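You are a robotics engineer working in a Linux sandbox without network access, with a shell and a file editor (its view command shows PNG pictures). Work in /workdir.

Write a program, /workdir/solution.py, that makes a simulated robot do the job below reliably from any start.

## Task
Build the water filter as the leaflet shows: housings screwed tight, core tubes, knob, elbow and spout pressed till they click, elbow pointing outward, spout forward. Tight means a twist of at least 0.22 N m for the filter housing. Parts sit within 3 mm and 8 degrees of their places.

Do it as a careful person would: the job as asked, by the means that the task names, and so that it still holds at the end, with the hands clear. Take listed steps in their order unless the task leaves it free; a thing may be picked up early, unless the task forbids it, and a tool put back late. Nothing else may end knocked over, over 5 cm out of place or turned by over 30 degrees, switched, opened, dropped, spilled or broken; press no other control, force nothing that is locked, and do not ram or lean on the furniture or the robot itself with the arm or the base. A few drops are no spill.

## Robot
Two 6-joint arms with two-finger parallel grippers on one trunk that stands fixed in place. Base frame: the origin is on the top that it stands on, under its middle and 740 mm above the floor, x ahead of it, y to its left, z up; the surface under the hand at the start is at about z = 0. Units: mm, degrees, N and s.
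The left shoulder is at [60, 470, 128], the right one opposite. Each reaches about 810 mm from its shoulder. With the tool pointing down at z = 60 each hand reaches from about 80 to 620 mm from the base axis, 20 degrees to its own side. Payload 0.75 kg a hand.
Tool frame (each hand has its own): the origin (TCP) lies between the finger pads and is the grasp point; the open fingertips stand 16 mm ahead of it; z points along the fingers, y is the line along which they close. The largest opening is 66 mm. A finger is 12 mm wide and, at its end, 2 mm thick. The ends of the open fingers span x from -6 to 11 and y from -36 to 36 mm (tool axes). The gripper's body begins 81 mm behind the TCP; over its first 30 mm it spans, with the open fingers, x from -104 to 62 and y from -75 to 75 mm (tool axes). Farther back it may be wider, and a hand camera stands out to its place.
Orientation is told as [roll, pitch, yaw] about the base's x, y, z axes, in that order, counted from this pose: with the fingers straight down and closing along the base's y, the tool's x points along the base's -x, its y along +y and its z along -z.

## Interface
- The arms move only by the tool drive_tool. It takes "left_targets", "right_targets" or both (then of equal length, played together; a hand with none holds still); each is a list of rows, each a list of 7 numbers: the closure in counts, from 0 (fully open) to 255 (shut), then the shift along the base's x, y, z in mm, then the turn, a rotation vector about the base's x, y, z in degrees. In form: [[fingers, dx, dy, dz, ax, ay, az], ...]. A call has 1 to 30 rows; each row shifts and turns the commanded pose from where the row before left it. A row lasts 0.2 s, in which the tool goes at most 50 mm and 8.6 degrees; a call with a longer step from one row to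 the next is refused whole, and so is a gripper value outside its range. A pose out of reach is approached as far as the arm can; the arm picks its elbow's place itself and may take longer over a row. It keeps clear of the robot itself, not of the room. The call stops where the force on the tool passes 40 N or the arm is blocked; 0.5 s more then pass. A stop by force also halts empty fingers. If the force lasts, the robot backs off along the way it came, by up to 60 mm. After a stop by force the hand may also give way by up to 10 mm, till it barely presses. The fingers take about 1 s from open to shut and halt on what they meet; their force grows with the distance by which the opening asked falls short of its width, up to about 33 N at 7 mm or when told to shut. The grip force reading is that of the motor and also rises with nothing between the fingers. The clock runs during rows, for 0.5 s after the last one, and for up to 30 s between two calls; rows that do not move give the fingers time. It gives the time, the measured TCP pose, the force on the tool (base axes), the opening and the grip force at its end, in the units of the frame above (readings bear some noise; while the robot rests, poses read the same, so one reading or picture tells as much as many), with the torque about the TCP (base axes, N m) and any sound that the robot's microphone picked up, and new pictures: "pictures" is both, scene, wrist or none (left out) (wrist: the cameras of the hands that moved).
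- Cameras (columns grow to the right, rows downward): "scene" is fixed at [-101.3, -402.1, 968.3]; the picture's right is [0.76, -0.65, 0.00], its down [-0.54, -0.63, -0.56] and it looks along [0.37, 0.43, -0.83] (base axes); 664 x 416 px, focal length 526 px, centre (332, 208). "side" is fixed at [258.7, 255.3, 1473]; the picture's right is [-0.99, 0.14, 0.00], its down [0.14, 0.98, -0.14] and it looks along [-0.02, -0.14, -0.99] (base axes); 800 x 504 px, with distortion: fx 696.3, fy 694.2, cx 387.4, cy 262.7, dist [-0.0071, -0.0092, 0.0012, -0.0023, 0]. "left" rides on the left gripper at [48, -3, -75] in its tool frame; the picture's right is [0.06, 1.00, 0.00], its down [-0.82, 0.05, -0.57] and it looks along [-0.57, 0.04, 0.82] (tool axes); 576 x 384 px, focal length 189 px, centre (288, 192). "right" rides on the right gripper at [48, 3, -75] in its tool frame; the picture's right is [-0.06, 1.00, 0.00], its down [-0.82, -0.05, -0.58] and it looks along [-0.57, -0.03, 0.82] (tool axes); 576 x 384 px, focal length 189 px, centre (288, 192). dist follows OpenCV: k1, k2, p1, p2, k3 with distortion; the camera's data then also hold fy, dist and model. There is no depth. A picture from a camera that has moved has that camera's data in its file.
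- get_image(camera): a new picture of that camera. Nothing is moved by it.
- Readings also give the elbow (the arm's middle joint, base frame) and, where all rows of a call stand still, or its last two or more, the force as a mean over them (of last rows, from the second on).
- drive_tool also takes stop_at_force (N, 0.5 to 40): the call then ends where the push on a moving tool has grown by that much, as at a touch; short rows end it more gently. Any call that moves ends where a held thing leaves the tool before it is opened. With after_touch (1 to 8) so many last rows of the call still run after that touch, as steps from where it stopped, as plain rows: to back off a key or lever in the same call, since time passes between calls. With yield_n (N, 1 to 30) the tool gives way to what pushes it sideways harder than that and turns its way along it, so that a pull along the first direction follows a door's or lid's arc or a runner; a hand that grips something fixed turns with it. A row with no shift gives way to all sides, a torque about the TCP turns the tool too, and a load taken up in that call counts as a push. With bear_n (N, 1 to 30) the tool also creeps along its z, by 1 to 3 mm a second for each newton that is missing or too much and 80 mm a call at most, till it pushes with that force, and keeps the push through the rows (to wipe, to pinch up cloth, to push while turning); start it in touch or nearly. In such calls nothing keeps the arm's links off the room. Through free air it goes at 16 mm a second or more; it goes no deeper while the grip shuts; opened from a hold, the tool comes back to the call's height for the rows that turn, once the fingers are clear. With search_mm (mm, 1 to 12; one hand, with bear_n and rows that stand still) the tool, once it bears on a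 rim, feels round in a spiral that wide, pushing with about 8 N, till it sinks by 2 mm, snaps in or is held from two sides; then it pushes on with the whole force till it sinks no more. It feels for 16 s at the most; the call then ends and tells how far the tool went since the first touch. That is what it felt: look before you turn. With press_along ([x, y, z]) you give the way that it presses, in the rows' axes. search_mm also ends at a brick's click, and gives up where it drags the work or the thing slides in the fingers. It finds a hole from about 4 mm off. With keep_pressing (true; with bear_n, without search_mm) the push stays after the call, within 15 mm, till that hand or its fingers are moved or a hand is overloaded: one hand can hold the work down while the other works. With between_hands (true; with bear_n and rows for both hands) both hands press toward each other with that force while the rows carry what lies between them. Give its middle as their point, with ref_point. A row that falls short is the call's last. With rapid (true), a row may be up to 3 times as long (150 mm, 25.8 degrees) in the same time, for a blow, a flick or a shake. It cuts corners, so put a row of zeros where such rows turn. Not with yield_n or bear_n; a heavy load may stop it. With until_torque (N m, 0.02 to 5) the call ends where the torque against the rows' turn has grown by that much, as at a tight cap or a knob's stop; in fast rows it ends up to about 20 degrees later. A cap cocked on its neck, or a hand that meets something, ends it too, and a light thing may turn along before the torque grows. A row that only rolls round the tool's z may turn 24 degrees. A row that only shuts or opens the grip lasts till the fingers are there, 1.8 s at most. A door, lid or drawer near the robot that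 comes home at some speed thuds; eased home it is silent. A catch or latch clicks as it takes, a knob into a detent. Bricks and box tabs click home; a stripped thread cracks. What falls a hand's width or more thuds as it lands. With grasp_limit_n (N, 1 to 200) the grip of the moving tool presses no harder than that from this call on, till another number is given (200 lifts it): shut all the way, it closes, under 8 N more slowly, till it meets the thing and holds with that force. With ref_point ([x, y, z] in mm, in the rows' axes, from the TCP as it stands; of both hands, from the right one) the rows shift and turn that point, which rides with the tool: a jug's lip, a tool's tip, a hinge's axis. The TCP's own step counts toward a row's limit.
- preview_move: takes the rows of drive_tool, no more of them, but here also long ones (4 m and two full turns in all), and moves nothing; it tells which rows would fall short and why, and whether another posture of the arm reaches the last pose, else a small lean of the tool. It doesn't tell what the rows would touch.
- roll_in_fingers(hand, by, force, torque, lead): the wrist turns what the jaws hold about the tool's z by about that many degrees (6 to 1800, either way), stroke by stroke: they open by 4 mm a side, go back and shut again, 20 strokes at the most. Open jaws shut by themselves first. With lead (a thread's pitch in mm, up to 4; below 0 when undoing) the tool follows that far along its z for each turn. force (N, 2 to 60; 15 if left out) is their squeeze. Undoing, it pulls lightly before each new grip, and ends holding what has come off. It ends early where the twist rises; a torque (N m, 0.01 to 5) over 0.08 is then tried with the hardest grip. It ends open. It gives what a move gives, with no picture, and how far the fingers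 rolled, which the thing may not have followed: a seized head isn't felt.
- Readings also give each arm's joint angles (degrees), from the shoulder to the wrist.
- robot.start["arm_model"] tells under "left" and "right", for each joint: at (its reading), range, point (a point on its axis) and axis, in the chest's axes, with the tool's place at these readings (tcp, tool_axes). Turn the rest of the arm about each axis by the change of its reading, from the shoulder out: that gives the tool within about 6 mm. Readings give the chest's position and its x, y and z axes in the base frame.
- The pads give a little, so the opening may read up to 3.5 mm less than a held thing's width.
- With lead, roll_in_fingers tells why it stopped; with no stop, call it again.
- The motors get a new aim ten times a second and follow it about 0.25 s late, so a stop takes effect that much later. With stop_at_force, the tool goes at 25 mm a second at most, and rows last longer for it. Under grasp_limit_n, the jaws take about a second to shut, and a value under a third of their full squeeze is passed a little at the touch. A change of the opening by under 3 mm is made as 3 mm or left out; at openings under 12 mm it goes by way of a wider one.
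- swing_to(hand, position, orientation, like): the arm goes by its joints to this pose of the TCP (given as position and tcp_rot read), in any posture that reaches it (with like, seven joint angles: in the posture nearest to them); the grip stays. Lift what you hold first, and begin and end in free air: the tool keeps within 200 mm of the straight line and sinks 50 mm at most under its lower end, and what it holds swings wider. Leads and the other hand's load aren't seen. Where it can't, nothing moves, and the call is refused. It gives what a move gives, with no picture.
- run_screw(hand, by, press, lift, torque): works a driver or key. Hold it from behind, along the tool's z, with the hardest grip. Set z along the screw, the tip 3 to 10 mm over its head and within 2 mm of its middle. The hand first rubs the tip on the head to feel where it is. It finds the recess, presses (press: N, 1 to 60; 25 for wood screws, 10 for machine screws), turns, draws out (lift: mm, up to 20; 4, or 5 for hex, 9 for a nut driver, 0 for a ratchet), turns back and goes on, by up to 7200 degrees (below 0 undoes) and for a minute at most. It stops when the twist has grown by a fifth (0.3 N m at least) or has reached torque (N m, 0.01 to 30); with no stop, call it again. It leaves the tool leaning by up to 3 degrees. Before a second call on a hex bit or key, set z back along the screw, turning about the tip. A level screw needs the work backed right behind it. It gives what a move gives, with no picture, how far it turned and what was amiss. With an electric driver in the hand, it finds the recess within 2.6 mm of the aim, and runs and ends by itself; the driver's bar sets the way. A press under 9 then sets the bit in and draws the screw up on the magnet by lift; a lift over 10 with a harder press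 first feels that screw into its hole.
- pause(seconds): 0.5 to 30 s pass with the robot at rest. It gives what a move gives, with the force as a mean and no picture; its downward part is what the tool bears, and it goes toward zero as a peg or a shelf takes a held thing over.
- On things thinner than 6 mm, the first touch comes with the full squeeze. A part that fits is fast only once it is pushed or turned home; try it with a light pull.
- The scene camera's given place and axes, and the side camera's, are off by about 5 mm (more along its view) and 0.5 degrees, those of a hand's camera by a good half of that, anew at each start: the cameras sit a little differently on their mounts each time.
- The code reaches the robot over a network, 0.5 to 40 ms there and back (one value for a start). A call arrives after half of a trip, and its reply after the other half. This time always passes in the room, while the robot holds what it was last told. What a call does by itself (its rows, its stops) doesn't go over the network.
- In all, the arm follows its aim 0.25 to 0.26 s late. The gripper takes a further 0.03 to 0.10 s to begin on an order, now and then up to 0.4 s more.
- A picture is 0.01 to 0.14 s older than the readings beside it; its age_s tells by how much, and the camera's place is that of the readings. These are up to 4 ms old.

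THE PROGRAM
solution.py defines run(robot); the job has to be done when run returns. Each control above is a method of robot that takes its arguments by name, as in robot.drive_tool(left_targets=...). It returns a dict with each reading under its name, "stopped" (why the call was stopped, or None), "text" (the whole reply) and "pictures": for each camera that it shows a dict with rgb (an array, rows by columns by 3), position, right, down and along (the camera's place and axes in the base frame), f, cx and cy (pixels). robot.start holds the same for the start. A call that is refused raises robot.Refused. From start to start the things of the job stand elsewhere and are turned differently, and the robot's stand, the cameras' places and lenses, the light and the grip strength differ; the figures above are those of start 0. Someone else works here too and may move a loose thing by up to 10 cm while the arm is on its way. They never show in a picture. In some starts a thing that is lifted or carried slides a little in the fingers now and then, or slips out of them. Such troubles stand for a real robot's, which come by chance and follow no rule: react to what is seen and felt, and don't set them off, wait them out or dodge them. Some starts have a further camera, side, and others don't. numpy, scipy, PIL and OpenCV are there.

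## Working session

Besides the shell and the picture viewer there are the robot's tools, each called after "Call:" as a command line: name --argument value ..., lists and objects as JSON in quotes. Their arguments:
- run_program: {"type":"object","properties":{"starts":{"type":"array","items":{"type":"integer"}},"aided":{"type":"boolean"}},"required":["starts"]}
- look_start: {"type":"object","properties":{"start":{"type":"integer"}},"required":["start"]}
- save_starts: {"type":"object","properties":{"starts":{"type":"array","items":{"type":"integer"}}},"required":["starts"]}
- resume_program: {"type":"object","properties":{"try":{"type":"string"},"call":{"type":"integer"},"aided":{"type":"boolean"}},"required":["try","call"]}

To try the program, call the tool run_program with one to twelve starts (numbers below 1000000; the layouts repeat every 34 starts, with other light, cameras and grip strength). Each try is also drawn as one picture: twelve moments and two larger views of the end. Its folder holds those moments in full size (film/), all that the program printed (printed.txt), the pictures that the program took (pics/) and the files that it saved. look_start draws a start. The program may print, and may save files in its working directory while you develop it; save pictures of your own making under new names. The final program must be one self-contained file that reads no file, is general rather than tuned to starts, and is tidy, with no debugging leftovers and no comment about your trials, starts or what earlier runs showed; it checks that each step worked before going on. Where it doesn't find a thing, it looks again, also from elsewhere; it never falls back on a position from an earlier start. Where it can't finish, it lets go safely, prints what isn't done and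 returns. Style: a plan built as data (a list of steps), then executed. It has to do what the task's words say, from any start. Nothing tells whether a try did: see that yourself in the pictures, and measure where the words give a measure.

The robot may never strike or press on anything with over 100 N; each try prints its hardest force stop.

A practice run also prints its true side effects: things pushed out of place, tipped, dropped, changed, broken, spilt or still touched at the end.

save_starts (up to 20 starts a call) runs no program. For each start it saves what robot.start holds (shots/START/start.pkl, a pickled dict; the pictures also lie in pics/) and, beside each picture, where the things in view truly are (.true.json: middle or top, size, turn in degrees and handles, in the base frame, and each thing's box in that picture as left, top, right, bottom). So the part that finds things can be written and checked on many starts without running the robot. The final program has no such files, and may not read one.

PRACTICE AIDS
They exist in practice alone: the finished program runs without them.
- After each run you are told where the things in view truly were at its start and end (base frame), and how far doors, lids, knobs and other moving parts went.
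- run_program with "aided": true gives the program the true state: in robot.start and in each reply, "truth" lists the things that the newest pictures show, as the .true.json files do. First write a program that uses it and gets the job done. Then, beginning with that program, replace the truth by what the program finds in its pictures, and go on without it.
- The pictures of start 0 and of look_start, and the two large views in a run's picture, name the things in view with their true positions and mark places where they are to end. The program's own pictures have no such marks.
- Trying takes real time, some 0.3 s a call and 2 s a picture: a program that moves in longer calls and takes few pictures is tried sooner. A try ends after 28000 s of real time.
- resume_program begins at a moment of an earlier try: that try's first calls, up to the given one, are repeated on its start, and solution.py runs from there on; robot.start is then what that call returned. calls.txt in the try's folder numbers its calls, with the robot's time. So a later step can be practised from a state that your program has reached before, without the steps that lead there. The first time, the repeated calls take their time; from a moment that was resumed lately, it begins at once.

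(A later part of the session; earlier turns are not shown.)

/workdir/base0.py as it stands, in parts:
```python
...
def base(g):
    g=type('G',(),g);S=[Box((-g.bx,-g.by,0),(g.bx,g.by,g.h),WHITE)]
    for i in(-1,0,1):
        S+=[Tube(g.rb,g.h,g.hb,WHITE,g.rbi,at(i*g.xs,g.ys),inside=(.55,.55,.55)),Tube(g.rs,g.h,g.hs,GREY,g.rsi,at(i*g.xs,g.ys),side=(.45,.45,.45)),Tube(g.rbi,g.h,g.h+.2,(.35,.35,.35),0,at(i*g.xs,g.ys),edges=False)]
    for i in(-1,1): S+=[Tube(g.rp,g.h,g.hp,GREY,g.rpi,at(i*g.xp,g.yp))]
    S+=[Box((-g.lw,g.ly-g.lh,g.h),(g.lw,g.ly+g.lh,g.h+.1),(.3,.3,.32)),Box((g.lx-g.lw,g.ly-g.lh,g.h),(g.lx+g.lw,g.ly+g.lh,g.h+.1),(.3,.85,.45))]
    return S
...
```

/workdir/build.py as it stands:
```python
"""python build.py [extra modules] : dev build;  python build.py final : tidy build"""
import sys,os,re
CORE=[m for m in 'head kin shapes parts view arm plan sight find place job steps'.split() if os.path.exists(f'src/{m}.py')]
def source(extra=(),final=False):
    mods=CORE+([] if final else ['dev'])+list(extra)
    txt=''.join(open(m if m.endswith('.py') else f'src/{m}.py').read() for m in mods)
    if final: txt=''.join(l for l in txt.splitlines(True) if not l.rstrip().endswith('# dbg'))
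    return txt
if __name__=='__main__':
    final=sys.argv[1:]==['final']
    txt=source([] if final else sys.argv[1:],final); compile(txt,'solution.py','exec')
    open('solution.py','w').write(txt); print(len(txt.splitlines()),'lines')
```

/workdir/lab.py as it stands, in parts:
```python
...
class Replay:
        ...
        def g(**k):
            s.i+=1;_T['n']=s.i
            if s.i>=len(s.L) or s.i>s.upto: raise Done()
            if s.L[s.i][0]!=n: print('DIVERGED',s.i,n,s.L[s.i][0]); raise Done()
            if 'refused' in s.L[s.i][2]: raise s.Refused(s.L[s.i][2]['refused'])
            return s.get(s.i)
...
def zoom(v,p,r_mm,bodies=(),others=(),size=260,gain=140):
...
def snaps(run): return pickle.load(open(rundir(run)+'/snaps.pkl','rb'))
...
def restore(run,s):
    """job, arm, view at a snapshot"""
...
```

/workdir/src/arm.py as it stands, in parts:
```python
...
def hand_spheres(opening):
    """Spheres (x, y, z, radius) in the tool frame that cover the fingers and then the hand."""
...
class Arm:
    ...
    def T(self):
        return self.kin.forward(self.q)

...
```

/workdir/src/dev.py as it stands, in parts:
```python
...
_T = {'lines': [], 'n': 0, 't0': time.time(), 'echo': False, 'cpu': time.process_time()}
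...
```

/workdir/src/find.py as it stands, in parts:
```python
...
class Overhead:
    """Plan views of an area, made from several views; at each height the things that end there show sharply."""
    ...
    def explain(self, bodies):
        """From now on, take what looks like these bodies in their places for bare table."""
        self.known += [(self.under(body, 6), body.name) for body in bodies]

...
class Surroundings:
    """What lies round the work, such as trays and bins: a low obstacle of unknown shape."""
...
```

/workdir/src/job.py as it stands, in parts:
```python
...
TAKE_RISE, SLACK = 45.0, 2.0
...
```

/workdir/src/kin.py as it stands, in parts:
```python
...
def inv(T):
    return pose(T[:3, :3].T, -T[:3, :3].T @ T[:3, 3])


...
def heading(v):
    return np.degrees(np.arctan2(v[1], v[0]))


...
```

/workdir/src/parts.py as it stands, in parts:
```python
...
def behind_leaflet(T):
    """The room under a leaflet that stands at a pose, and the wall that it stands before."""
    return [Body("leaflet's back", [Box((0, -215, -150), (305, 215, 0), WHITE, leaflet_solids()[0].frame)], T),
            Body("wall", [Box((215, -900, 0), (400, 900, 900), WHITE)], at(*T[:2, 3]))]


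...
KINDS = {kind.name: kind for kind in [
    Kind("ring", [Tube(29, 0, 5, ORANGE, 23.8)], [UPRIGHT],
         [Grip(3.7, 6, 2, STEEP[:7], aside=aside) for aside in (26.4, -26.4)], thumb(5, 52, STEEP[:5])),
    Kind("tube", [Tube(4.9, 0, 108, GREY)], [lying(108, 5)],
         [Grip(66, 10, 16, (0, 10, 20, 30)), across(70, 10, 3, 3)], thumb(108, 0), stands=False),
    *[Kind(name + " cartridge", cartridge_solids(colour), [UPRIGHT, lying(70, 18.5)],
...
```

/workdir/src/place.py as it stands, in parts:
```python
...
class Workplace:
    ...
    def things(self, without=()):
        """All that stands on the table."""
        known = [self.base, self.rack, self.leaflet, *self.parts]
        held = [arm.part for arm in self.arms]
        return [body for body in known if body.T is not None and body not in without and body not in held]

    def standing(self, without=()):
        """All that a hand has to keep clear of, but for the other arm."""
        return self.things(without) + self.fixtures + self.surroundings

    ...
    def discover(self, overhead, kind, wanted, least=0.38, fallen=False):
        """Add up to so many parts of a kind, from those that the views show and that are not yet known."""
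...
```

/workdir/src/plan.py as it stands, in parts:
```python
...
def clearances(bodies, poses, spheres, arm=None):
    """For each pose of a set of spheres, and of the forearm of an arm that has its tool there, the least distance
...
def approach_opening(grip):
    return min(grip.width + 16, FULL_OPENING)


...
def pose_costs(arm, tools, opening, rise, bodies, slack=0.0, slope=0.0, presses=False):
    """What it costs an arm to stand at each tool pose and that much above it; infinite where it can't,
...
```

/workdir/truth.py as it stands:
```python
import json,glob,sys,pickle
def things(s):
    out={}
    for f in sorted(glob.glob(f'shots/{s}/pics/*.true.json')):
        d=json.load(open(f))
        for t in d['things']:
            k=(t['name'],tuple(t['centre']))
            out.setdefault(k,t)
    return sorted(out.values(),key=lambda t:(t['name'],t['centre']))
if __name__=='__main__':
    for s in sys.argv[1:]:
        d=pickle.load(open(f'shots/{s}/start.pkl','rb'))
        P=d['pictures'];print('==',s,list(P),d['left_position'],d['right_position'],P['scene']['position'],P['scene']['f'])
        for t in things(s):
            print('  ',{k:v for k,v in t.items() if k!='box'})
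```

```bash
cd /workdir && sed -n 40,66p runs/038_start170/trace.txt | cut -c1-200; awk '/STEP spout/,0' runs/038_start170/trace.txt | cut -c1-200 | head -24; cat src/find.py
```

```text
[28] discover valve [(0.75, 484, -46, 9)] [0.75]
[28] discover strainer [(0.71, 452, -390, 9)] [0.71]
[28] discover knob [(0.86, 192, -237, 8)] [0.86]
[28] discover elbow [(0.64, 563, 386, 13)] [0.64 0.07]
[28] discover spout [(0.29, 427, 252, 12)] [0.29 0.28 0.28 0.15 0.12 0.11 0.08 0.07]
[31] leaning 0.50 [  0.76   0.65  -0.01 380.77 219.96  18.72]
[31] discover spout [] [0.4  0.28 0.28 0.2  0.1  0.1  0.05 0.05]
[33] leaning 0.48 [  0.76   0.65  -0.01 380.67 219.96  18.73]
[33] leaning 0.40 [ -0.21  -0.94  -0.27 399.44 110.81  42.38]
[33] discover spout [] [0.38 0.3  0.29 0.29 0.23 0.2  0.19 0.16]
[34] leaning 0.64 [  0.75   0.65  -0.06 380.35 219.34  19.61]
[34] leaning 0.40 [ -0.21  -0.94  -0.27 399.44 110.81  42.38]
[34] discover spout [] [0.32 0.3  0.28 0.23 0.22 0.2  0.12 0.12]
[35] leaning 0.63 [  0.75   0.66  -0.08 381.14 218.83  19.38]
[35] discover spout [] [0.32 0.3  0.22 0.2  0.09 0.09 0.09 0.06]
[37] leaning 0.76 [  0.75   0.66  -0.05 380.78 217.72  17.28]
[37] leaning 0.46 [ -0.68  -0.52  -0.52 274.64 283.41  88.26]
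[37] discover spout [] [0.4  0.38 0.36 0.31 0.28 0.19 0.15 0.14]
[39] leaning 0.73 [  0.75   0.65  -0.07 380.29 219.12  21.27]
[39] discover spout [] [0.38 0.31 0.23 0.16 0.14 0.13 0.12 0.11]
[40] leaning 0.70 [  0.75   0.65  -0.07 380.38 219.11  21.41]
[40] leaning 0.30 [  0.98   0.01  -0.2  269.17 193.46  24.95]
[40] discover spout [] [0.36 0.28 0.22 0.2  0.16 0.15 0.15 0.14]
[41] leaning 0.70 [  0.75   0.65  -0.06 380.34 219.46  20.29]
[41] discover spout [] [0.36 0.32 0.24 0.17 0.15 0.12 0.11 0.1 ]
[41] STEP sediment seal ring
[42] resync left [-0.61  0.59  0.09] [0.04 0.04 0.09 0.1  0.24 0.23] [-0.14 -0.11 -0.09  0.01  0.23 -0.13]
[684] STEP spout
[685] resync left [ 0.52 -0.97  0.98] [ 0.02 -0.11  0.07 -0.07 -0.21 -0.12] [-0.17 -0.12  0.11  0.03 -0.09 -0.14]
[700] discover spout [(0.33, 421, 259, 12)] [0.33 0.22 0.15 0.13 0.13 0.12 0.12 0.1 ]
[702] leaning 0.52 [  0.77   0.64  -0.   380.76 220.57  18.7 ]
[702] discover spout [] [0.42 0.33 0.32 0.2  0.13 0.08 0.06 0.06]
[704] leaning 0.68 [  0.76   0.65  -0.06 380.54 219.4   20.44]
[704] leaning 0.00 [ -0.17  -0.91  -0.37 396.7  116.04  48.29]
[704] discover spout [] [0.35 0.34 0.32 0.25 0.24 0.18 0.17 0.11]
[705] leaning 0.65 [  0.76   0.64  -0.03 380.65 220.11  19.62]
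[705] leaning 0.02 [ -0.22  -0.95   0.21 401.27 120.67  16.49]
[705] discover spout [] [0.33 0.33 0.32 0.24 0.24 0.06 0.06 0.04]
[706] leaning 0.65 [  0.76   0.65  -0.03 380.75 220.46  19.14]
[706] discover spout [] [0.33 0.33 0.32 0.23 0.11 0.07 0.05 0.04]
[708] leaning 0.79 [  0.76   0.65  -0.07 380.79 218.54  20.22]
[708] discover spout [] [0.41 0.39 0.19 0.18 0.17 0.17 0.15 0.11]
[710] leaning 0.74 [  0.76   0.65  -0.07 380.22 219.05  21.25]
[710] leaning 0.33 [ -0.55  -0.8    0.23 406.53 261.64  16.3 ]
[710] discover spout [] [0.39 0.31 0.23 0.19 0.18 0.17 0.15 0.15]
[711] leaning 0.70 [  0.76   0.64  -0.07 380.23 219.15  21.3 ]
[711] discover spout [] [0.36 0.3  0.17 0.15 0.14 0.14 0.13 0.13]
[712] leaning 0.70 [  0.76   0.65  -0.05 380.42 219.58  20.25]
[712] discover spout [] [0.36 0.31 0.2  0.19 0.19 0.13 0.13 0.11]
[712] TROUBLE spout no spout is to be seen
[715] resync left [ 0.09 -0.    0.4 ] [ 0.24  0.06 -0.23  0.03  0.24  0.32] [-0.05  0.07 -0.12 -0.1   0.3  -0.08]


# ---------------------------------------------------------------- finding things

TABLE_AREA = ((-30.0, -470.0), (720.0, 660.0))
ALL_TURNS, HEIGHTS = range(0, 360, 12), (6.0, 16.0, 29.0, 48.0, 70.0, 116.0)


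def tinged(colours):
    """Colours with their hue stressed over their brightness."""
    return 2.2 * colours - 1.2 * colours.mean(-1, keepdims=True)


class Overhead:
    """Plan views of an area, made from several views; at each height the things that end there show sharply."""

    def __init__(self, views, area=TABLE_AREA, step=2.5):
        self.views, self.step, self.layers, self.known = views, step, {}, []
        self.x, self.y = np.meshgrid(*(np.arange(a, b, step) for a, b in zip(*area)), indexing="ij")

    def layer(self, z):
        """Colour and smoothness of the plane at a height, and where it is seen at all."""
        if z not in self.layers:
            points = np.stack([self.x, self.y, z + 0 * self.x], -1).astype(np.float32)
            values, coarseness = [], []
            for view in self.views:
                local = (points - view.eye.astype(np.float32)) @ view.T[:3, :3].astype(np.float32)
                pixels = view.pixels(local)
                grain = np.einsum("ijk,ijk->ij", local, local) / view.f / max(view.eye[2] - z, 1)
                values.append(cv2.remap(view.textured(), pixels.astype(np.float32), None, cv2.INTER_LINEAR))
                coarseness.append(np.where(view.sees(pixels) & (local[..., 2] > 20) & (grain < 6), grain, np.inf))
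            best = np.argsort(coarseness, axis=0)[:5]
            seen = np.isfinite(np.take_along_axis(np.array(coarseness), best, 0))
            ranked = np.sort(np.where(seen[..., None], np.take_along_axis(np.array(values), best[..., None], 0), np.inf), axis=0)
            count = seen.sum(0)[None, ..., None]
            middle = sum(np.take_along_axis(ranked, k // 2, 0)[0] for k in (np.maximum(count - 1, 0), count)) / 2
            self.layers[z] = np.where(count[0] > 0, middle, 1).astype(np.float32), count[0, ..., 0] > 0
        return self.layers[z]

    def under(self, body, margin):
        """Where a body stands, or within a margin of it."""
        covered = np.zeros(self.x.shape, np.uint8)
        for solid in body.solids:
            corners = apply(body.T @ solid.frame, solid.outline(np.zeros(3), 6.0)[0])
            if corners[:, 2].min() < 60:
                cells = np.rint((corners[:, :2] - (self.x[0, 0], self.y[0, 0])) / self.step).astype(np.int32)
                cv2.fillConvexPoly(covered, cv2.convexHull(cells[:, ::-1].copy()), 1)
        size = 2 * int(margin / self.step) + 1
        return cv2.dilate(covered, cv2.getStructuringElement(cv2.MORPH_ELLIPSE, (size, size))) > 0

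    def explain(self, bodies):
        """From now on, take what looks like these bodies in their places for bare table."""
        self.known += [(self.under(body, 6), body.name) for body in bodies]

    def surroundings(self):
        """All wide areas that look unlike the table and are not yet explained."""
        colours = self.unexplained(HEIGHTS[0])[..., :3]
        grey = np.maximum(colours.mean(-1), 0.05)
        odd = ((grey < 0.62) | (np.ptp(colours, axis=-1) > 0.22 * grey)).astype(np.uint8)
        disc = cv2.getStructuringElement(cv2.MORPH_ELLIPSE, (int(75 / self.step) | 1,) * 2)
        return cv2.morphologyEx(cv2.blur(255 * odd, (int(30 / self.step),) * 2) // 150, cv2.MORPH_OPEN, disc)

    def explain_surroundings(self):
        """From now on, pass over the surroundings."""
        disc = cv2.getStructuringElement(cv2.MORPH_ELLIPSE, (int(36 / self.step) | 1,) * 2)
        self.known.append((cv2.dilate(self.surroundings(), disc) > 0, "surroundings"))

    def unexplained(self, z):
        image = self.layer(z)[0].copy()
        hue = image[..., :3] / np.maximum(image[..., :3].mean(-1, keepdims=True), 0.05)
        for covered, name in self.known:
            if name == "rack":
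                covered = covered & (np.linalg.norm(hue - np.divide(WOOD, np.mean(WOOD)), axis=-1) < 0.27)
            elif name == "base":
                covered = covered & (np.ptp(hue, axis=-1) < 0.6)
            image[covered] = 1
        return image


class Surroundings:
    """What lies round the work, such as trays and bins: a low obstacle of unknown shape."""

    middle, reach, height = np.zeros(3), 2000.0, 45.0

    def __init__(self, overhead):
        self.corner, self.step = np.array([overhead.x[0, 0], overhead.y[0, 0]]), overhead.step
        self.distance = np.minimum(cv2.distanceTransform(1 - overhead.surroundings(), cv2.DIST_L2, 3), 1e3) * overhead.step

    def gap(self, points, within=None):
        cells = np.clip(np.rint((points[:, :2] - self.corner) / self.step).astype(int), 0, np.array(self.distance.shape) - 1)
        return np.hypot(self.distance[cells[:, 0], cells[:, 1]], np.maximum(points[:, 2] - self.height, 0))


def overlap(part, other):
    """Whether two parts would take up much the same room."""
    return np.mean(other.gap(apply(part.T, part_spheres(part)[:, :3])) < 1.5) > 0.2 or (
        part.kind is other.kind and np.linalg.norm(part.middle - other.middle) < 0.6 * part.reach)


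def stencil(body, step):
    """A body's plan view with a margin of table: colours, weights, and the usual height of what shows."""
    half = int((np.hypot(*body.middle[:2]) + body.reach + 12) / step)
    x, y = np.meshgrid(*[(np.arange(-2 * half - 1, 2 * half + 1) + 0.5) * step / 2] * 2, indexing="ij")
    rays = np.c_[x.ravel(), y.ravel(), np.full(x.size, -5000.0)]
    depth, colours, who = cast([body], np.array([0, 0, 5000.0]), rays / np.linalg.norm(rays, axis=1, keepdims=True))
    size = (2 * half + 1,) * 2
    covered = (who == 0).reshape(x.shape).astype(np.float32)
    shade = 1 - 0.5 * (1 - covered) * cv2.GaussianBlur(covered, (0, 0), 10 / step)
    colours = cv2.GaussianBlur(colours.reshape(*x.shape, 3).astype(np.float32) * shade[..., None], (0, 0), 3 / step)
    inside = cv2.resize(covered, size, interpolation=cv2.INTER_AREA)
    weights = cv2.dilate(inside, cv2.getStructuringElement(cv2.MORPH_ELLIPSE, (11, 11) if is_shiny(body.solids[0]) else (7, 7)))
    height = np.percentile(5000 - depth[who == 0], 60)
    return cv2.resize(colours, size, interpolation=cv2.INTER_AREA), weights / weights.sum(), height


def candidates(overhead, body, turns, count):
    """The likeliest poses of a body that rests on a top as its own pose says, each with its likeness."""
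    colours, weights, height = stencil(body, overhead.step)
    half, image = len(weights) // 2, overhead.unexplained(min(HEIGHTS, key=lambda z: abs(z - height)))
    if is_shiny(body.solids[0]):
        image, colours = image[..., 3:], np.maximum(4 * cv2.GaussianBlur(colours, (0, 0), 1.4)[..., :1] - 3, 0.7)
    else:
        image, colours = tinged(image[..., :3]), tinged(colours)
    usual = np.tensordot(weights, colours, 2)
    energy = np.sum(weights[..., None] * (colours - usual) ** 2)
    powers = np.dstack([image, np.sum(image ** 2, axis=-1)])
    best, yaws = np.full(overhead.x.shape, -np.inf), np.zeros(overhead.x.shape)
    for yaw in turns:
        turning = cv2.getRotationMatrix2D((half, half), yaw, 1)
        pattern = cv2.warpAffine(np.dstack([weights[..., None] * (colours - usual), weights]), turning, weights.shape)
        means = cv2.filter2D(powers, -1, pattern[..., -1] / pattern[..., -1].sum())
        shared = sum(cv2.filter2D(image[..., c], -1, pattern[..., c]) for c in range(len(usual)))
        scatter = means[..., -1] + np.sum(0.3 * (means[..., :-1] - usual) ** 2 - means[..., :-1] ** 2, axis=-1)
        likeness = 2 * shared / (energy + scatter)
        yaws[likeness > best], best = yaw, np.maximum(best, likeness)
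    found = []
    for _ in range(count):
        k = np.unravel_index(best.argmax(), best.shape)
        found.append((best[k], at(overhead.x[k], overhead.y[k]) @ spun(yaws[k]) @ body.T))
        best[np.hypot(overhead.x - overhead.x[k], overhead.y - overhead.y[k]) < max(0.5 * body.reach, 12)] = -np.inf
    return found


def sweep(views, body, others, poses):
    """Of many poses near the body's own, the one whose edges the views bear out best."""
    sets = [Edges(view.blurred(1.2), body, others, 4, stride=1.5) for view in views]
    support = [sum(len(edges) * edges.support(some) for edges in sets) for some in np.array_split(poses, len(poses) // 1000 + 1)]
    return poses[np.concatenate(support).argmax()]


def spread(T, xs, ys, yaws=(0,)):
    """A pose shifted over a grid, and turned about its own upright."""
    turned = [pose(turn(EZ, yaw) @ T[:3, :3], T[:3, 3]) for yaw in yaws]
    shifts = np.zeros((len(xs) * len(ys), 1, 4, 4))
    shifts[:, 0, :2, 3] = list(itertools.product(xs, ys))
    return (shifts + turned).reshape(-1, 4, 4)


def nearest_views(views, body, count):
    """The views that show a body largest."""
    middle, ranked = body.middle, []
    around = middle + 0.6 * body.reach * np.vstack([np.zeros(3), np.eye(3), -np.eye(3)])
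    for view in views:
        share = np.mean(view.sees(view.project(around)))
        if share > 0.5 and (middle - view.eye) @ view.T[:3, 2] > 20:
            ranked.append((np.linalg.norm(middle - view.eye) / view.f / share ** 2, len(ranked), view))
    return [view for _, _, view in sorted(ranked)[:count]]


def hue_miss(views, body, others):
    """How far the hue that the views show on a body is from its own."""
    misses = []
    for view in views:
        middle = body.middle
        steps = np.linspace(-1, 1, 15) * view.f * body.reach / np.linalg.norm(middle - view.eye)
        pixels = view.project(middle) + np.array(list(itertools.product(steps, steps)))
        pixels = pixels[view.sees(pixels)]
        _, expected, who = cast([body, *others], view.eye, view.rays(pixels))
        seen, expected = view.colours(pixels[who == 0]) + 0.15, expected[who == 0] + 0.15
        misses += list(np.linalg.norm(seen / seen.mean(1, keepdims=True) - expected / expected.mean(1, keepdims=True), axis=1))
    return np.median(misses) if misses else 1.0


def stands_open(view, part):
    """Whether a view from above shows glass within the rim of a standing housing, where its lid should be."""
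    tints = []
    for radii in ((5, 10, 15), (26,)):
        points = np.vstack([radius * TURNS[:, :3, 0] + part.kind.lid * EZ for radius in radii])
        pixels = view.project(apply(part.T, points))
        red, green, blue = view.colours(pixels[view.sees(pixels)]).T
        if len(red) < len(points) / 2:
            return False
        tints.append(np.median(3 * (blue - red) / (red + green + blue + 0.1)))
    return tints[0] > tints[1] + 0.07


def ridge_share(views, part):
    """The share of a lying tube along which the views show it darker than its two sides, and those alike, as no edge does."""
    sides = np.outer((-12, 0, 12), unit(np.cross(EZ, part.T[:3, 2])))
    points, ridged = apply(part.T, np.outer(np.linspace(8, 100, 12), EZ)) + sides[:, None], []
    for view in nearest_views(views, part, 4):
        pixels = view.project(points)
        left, middle, right = view.colours(pixels)
        darker = middle.mean(1) < 0.97 * np.minimum(left.mean(1), right.mean(1))
        ridged += list((darker & (np.linalg.norm(left - right, axis=1) < 0.3))[view.sees(pixels).all(0)])
    return np.mean(ridged) if ridged else 0.0


def examine(views, body, others, prior=(4, 4, 0.7, 0.3, 0.3, 6), widths=(4, 2.5, 2), hue=0.25):
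    """Fit a guessed pose to the views that show it best. Returns how well they bear it out (0 to 1), and the pose."""
    views = nearest_views(views, body, 4) if len(views) > 1 else views
    T, agreed, count = fit(views, body, others, prior, widths=widths, slack=1.3)
    return agreed / (count + 12) * np.clip(2 - hue_miss(views, body.moved(T), others) / hue, 0, 1), T
```

```bash
cd /workdir && cp -r src old/src_038 && cat > t100.py <<'E'
exec(open('lab.py').read())
run='038_start190'
S=snaps(run)
s=[x for x in S if x['tag']=='near' and x['n']==770][0]
j,arm,view=restore(run,s)
print(j.base.T[:3,3],heading(j.base.T[:3,0]),[ (p.name,p.seat is not None) for p in j.parts if p.seat is None])
views=[restore(run,x)[2] for x in S if x['tag']=='near' and 765<x['n']<=770]
j,arm,view=restore(run,s)
o=Overhead(views,(s['point'][:2]-200,s['point'][:2]+200));o.explain(j.things()+j.fixtures)
S0=Surroundings(o);j.surroundings=[S0,*behind_leaflet(j.leaflet.T)]
_T['echo']=True
P=j.discover(o,KINDS['spout'],1,0.3,fallen=True)
p=P[0];print(p.T)
print('in base',inv(j.base.T)@p.T)
pickle.dump(p.T,open('v/sp190.pkl','wb'))
kind=p.kind;G=kind.grasps
for a in j.arms:
  for r,(grip,tilt) in enumerate(G.classes):
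    if not grip.lying: continue
    tools=p.T@G.tools[r]
    for k in range(24):
        t=tools[k]
        if not np.isfinite(G.cost[r,k]) or abs(t[2,1])>.55 or t[2,2]>0: continue
        B=j.standing([p])
        gaps=[clearances([b],t[None],hand_spheres(approach_opening(grip)),a)[0] for b in B]
        worst=min(zip([g.min() if len(g)>1 else 99 for g in [g[1:] if len(g)>1 else g[:0] for g in gaps] if True] if False else [g[1] if len(g)>1 else 99 for g in gaps],[getattr(b,'name','sur') for b in B]))
        c=pose_costs(a,t[None],approach_opening(grip),TAKE_RISE,[],0,0.5)[0]
        if np.isfinite(c) or gaps[0][0]<.8: print(a.hand,grip.height,tilt,k,'slope %.2f'%t[2,1],'table %.1f'%gaps[0][0],'worst %.1f %s'%worst,'cost %.1f'%c)
cv2.imwrite('v/a.png',np.hstack([zoom(v,p.middle,130,[p],j.things([p]),size=380) for v in views[:4]]))
E
python t100.py 2>&1 | cut -c1-200 | head -120; grep -n "def hand_spheres" -A22 src/*.py
```

```text
[318.03  19.33   0.  ] -89.11367903412426 []
[0] leaning 0.42 [  0.12   0.99   0.03 234.03  93.53  11.84]
[0] leaning 0.40 [  0.3   -0.94  -0.17 390.65 367.15  29.65]
[0] discover spout [(0.32, 235, 151, 19), (0.3, 403, 312, 23)] [0.32 0.3  0.28 0.24 0.22 0.19 0.17 0.15]
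[[ -0.99  -0.06   0.12 234.03]
 [  0.12  -0.02   0.99  93.53]
 [ -0.06   1.     0.03  17.38]
 [  0.     0.     0.     1.  ]]
in base [[ -0.14   0.02  -0.99 -75.49]
 [ -0.99  -0.06   0.14 -82.84]
 [ -0.06   1.     0.03  17.38]
 [  0.     0.     0.     1.  ]]
left 40 45 18 slope -0.06 table 8.9 worst -8.5 base cost 3.2
left 40 45 19 slope 0.20 table 7.1 worst -11.3 elbow cost 2.8
left 40 45 20 slope 0.45 table 4.3 worst -17.9 elbow cost 3.0
left 40 60 18 slope -0.06 table 8.7 worst -5.5 base cost 1.4
left 40 60 19 slope 0.20 table 6.9 worst -10.0 base cost 1.4
left 40 60 20 slope 0.45 table 4.0 worst -24.9 elbow cost 1.8
left 40 75 17 slope -0.32 table 5.7 worst -3.4 base cost 1.2
left 40 75 18 slope -0.06 table 8.9 worst -5.3 base cost 0.5
left 40 75 19 slope 0.20 table 7.1 worst -8.2 housing cost 0.7
left 40 75 20 slope 0.45 table 4.3 worst -21.0 elbow cost 1.2
left 40 90 18 slope -0.06 table 9.5 worst -5.1 base cost 0.5
left 40 90 19 slope 0.20 table 7.7 worst -26.9 housing cost 0.5
left 40 90 20 slope 0.45 table 4.8 worst -39.2 housing cost 1.0
left 55 45 18 slope -0.06 table 9.4 worst -8.0 base cost 3.1
left 55 45 19 slope 0.20 table 7.5 worst -12.8 base cost 2.8
left 55 45 20 slope 0.45 table 4.7 worst -14.7 elbow cost 3.0
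left 55 60 18 slope -0.06 table 9.1 worst -7.6 base cost 1.3
left 55 60 19 slope 0.20 table 7.3 worst -9.5 base cost 1.4
left 55 60 20 slope 0.45 table 4.5 worst -22.5 elbow cost 1.8
left 55 75 17 slope -0.32 table 6.1 worst -4.3 base cost 1.2
left 55 75 18 slope -0.06 table 9.4 worst -7.4 base cost 0.5
left 55 75 19 slope 0.20 table 7.6 worst -9.3 knob cost 0.7
left 55 75 20 slope 0.45 table 4.7 worst -20.5 elbow cost 1.2
left 55 90 18 slope -0.06 table 9.9 worst -5.7 base cost 0.5
left 55 90 19 slope 0.20 table 8.1 worst -17.6 housing cost 0.5
left 55 90 20 slope 0.45 table 5.2 worst -24.2 housing cost 1.0
left 70 45 18 slope -0.06 table 9.8 worst -9.8 base cost 3.1
left 70 45 19 slope 0.20 table 8.0 worst -9.3 base cost 2.7
left 70 45 20 slope 0.45 table 5.1 worst -13.3 base cost 3.0
left 70 60 18 slope -0.06 table 9.5 worst -9.5 base cost 1.3
left 70 60 19 slope 0.20 table 7.7 worst -9.5 base cost 1.3
left 70 60 20 slope 0.45 table 4.9 worst -18.3 elbow cost 1.8
left 70 75 17 slope -0.32 table 6.6 worst -6.3 base cost 1.3
left 70 75 18 slope -0.06 table 9.8 worst -7.1 base cost 0.5
left 70 75 19 slope 0.20 table 8.0 worst -9.9 base cost 0.6
left 70 75 20 slope 0.45 table 5.2 worst -16.8 elbow cost 1.2
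left 70 90 18 slope -0.06 table 10.4 worst -6.3 base cost 0.5
left 70 90 19 slope 0.20 table 8.6 worst -10.0 base cost 0.5
left 70 90 20 slope 0.45 table 5.7 worst -15.2 elbow cost 1.0
left 45 -75 5 slope 0.32 table 5.7 worst -3.0 base cost 0.6
left 45 -75 6 slope 0.06 table 8.9 worst -5.9 base cost 0.2
left 45 -75 7 slope -0.20 table 7.1 worst -9.1 housing cost 0.4
left 45 -75 8 slope -0.45 table 4.3 worst -19.6 elbow cost 1.0
left 45 -90 5 slope 0.32 table 6.4 worst -2.6 base cost 0.4
left 45 -90 6 slope 0.06 table 9.7 worst -5.6 base cost 0.0
left 45 -90 7 slope -0.20 table 7.8 worst -27.3 housing cost 0.2
left 45 -90 8 slope -0.45 table 5.0 worst -40.2 housing cost 0.7
left 65 -75 5 slope 0.32 table 6.3 worst -5.7 base cost 0.7
left 65 -75 6 slope 0.06 table 9.5 worst -7.1 base cost 0.2
left 65 -75 7 slope -0.20 table 7.7 worst -9.1 base cost 0.4
left 65 -75 8 slope -0.45 table 4.9 worst -25.1 housing cost 1.0
left 65 -90 5 slope 0.32 table 7.0 worst -5.3 base cost 0.4
left 65 -90 6 slope 0.06 table 10.2 worst -5.6 base cost 0.0
left 65 -90 7 slope -0.20 table 8.4 worst -14.4 housing cost 0.2
left 65 -90 8 slope -0.45 table 5.5 worst -20.2 housing cost 0.7
src/arm.py:15:def hand_spheres(opening):
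src/arm.py-16-    """Spheres (x, y, z, radius) in the tool frame that cover the fingers and then the hand."""
src/arm.py-17-    finger = []
src/arm.py-18-    for z in (15.0, 10.0, 3.0, -6.0, -18.0, -33.0, -50.0, -68.0):
src/arm.py-19-        back = min(FINGERTIP - z, 66) / 66
src/arm.py-20-        radius = 1.0 + 4.0 * back
src/arm.py-21-        for x in np.linspace(-0.5 - 21 * back, 7.4 + 12 * back, 3):
src/arm.py-22-            finger += [(x, opening / 2 + y, z, radius) for y in (radius + 5 * back ** 2, 1 + 25 * back)]
src/arm.py-23-    finger = np.array(finger)
src/arm.py-24-    bar = [(x, y, -92, 23) for x in (-8, 8) for y in (-60, -40, -20, 0, 20, 40, 60)]
src/arm.py-25-    rest = [(54, 0, -83, 25), (-92, 0, -120, 36), (-55, 0, -125, 22), (0, 0, -130, 42), (0, 0, -165, 42), (0, 0, -200, 45)]
src/arm.py-26-    return np.vstack([finger, finger * (1, -1, 1, 1), bar, rest])
src/arm.py-27-
src/arm.py-28-
src/arm.py-29-def reading(reply, hand):
src/arm.py-30-    return pose(Rotation.from_euler("xyz", reply[hand + "_tcp_rot"], degrees=True).as_matrix() @ TOOL_DOWN,
src/arm.py-31-                reply[hand + "_position"])
src/arm.py-32-
src/arm.py-33-
src/arm.py-34-class Arm:
src/arm.py-35-    """Moves one soft arm to true poses: it allows for the joints' offsets, sag and friction, and learns the latter."""
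src/arm.py-36-
src/arm.py-37-    def __init__(self, robot, hand):
```

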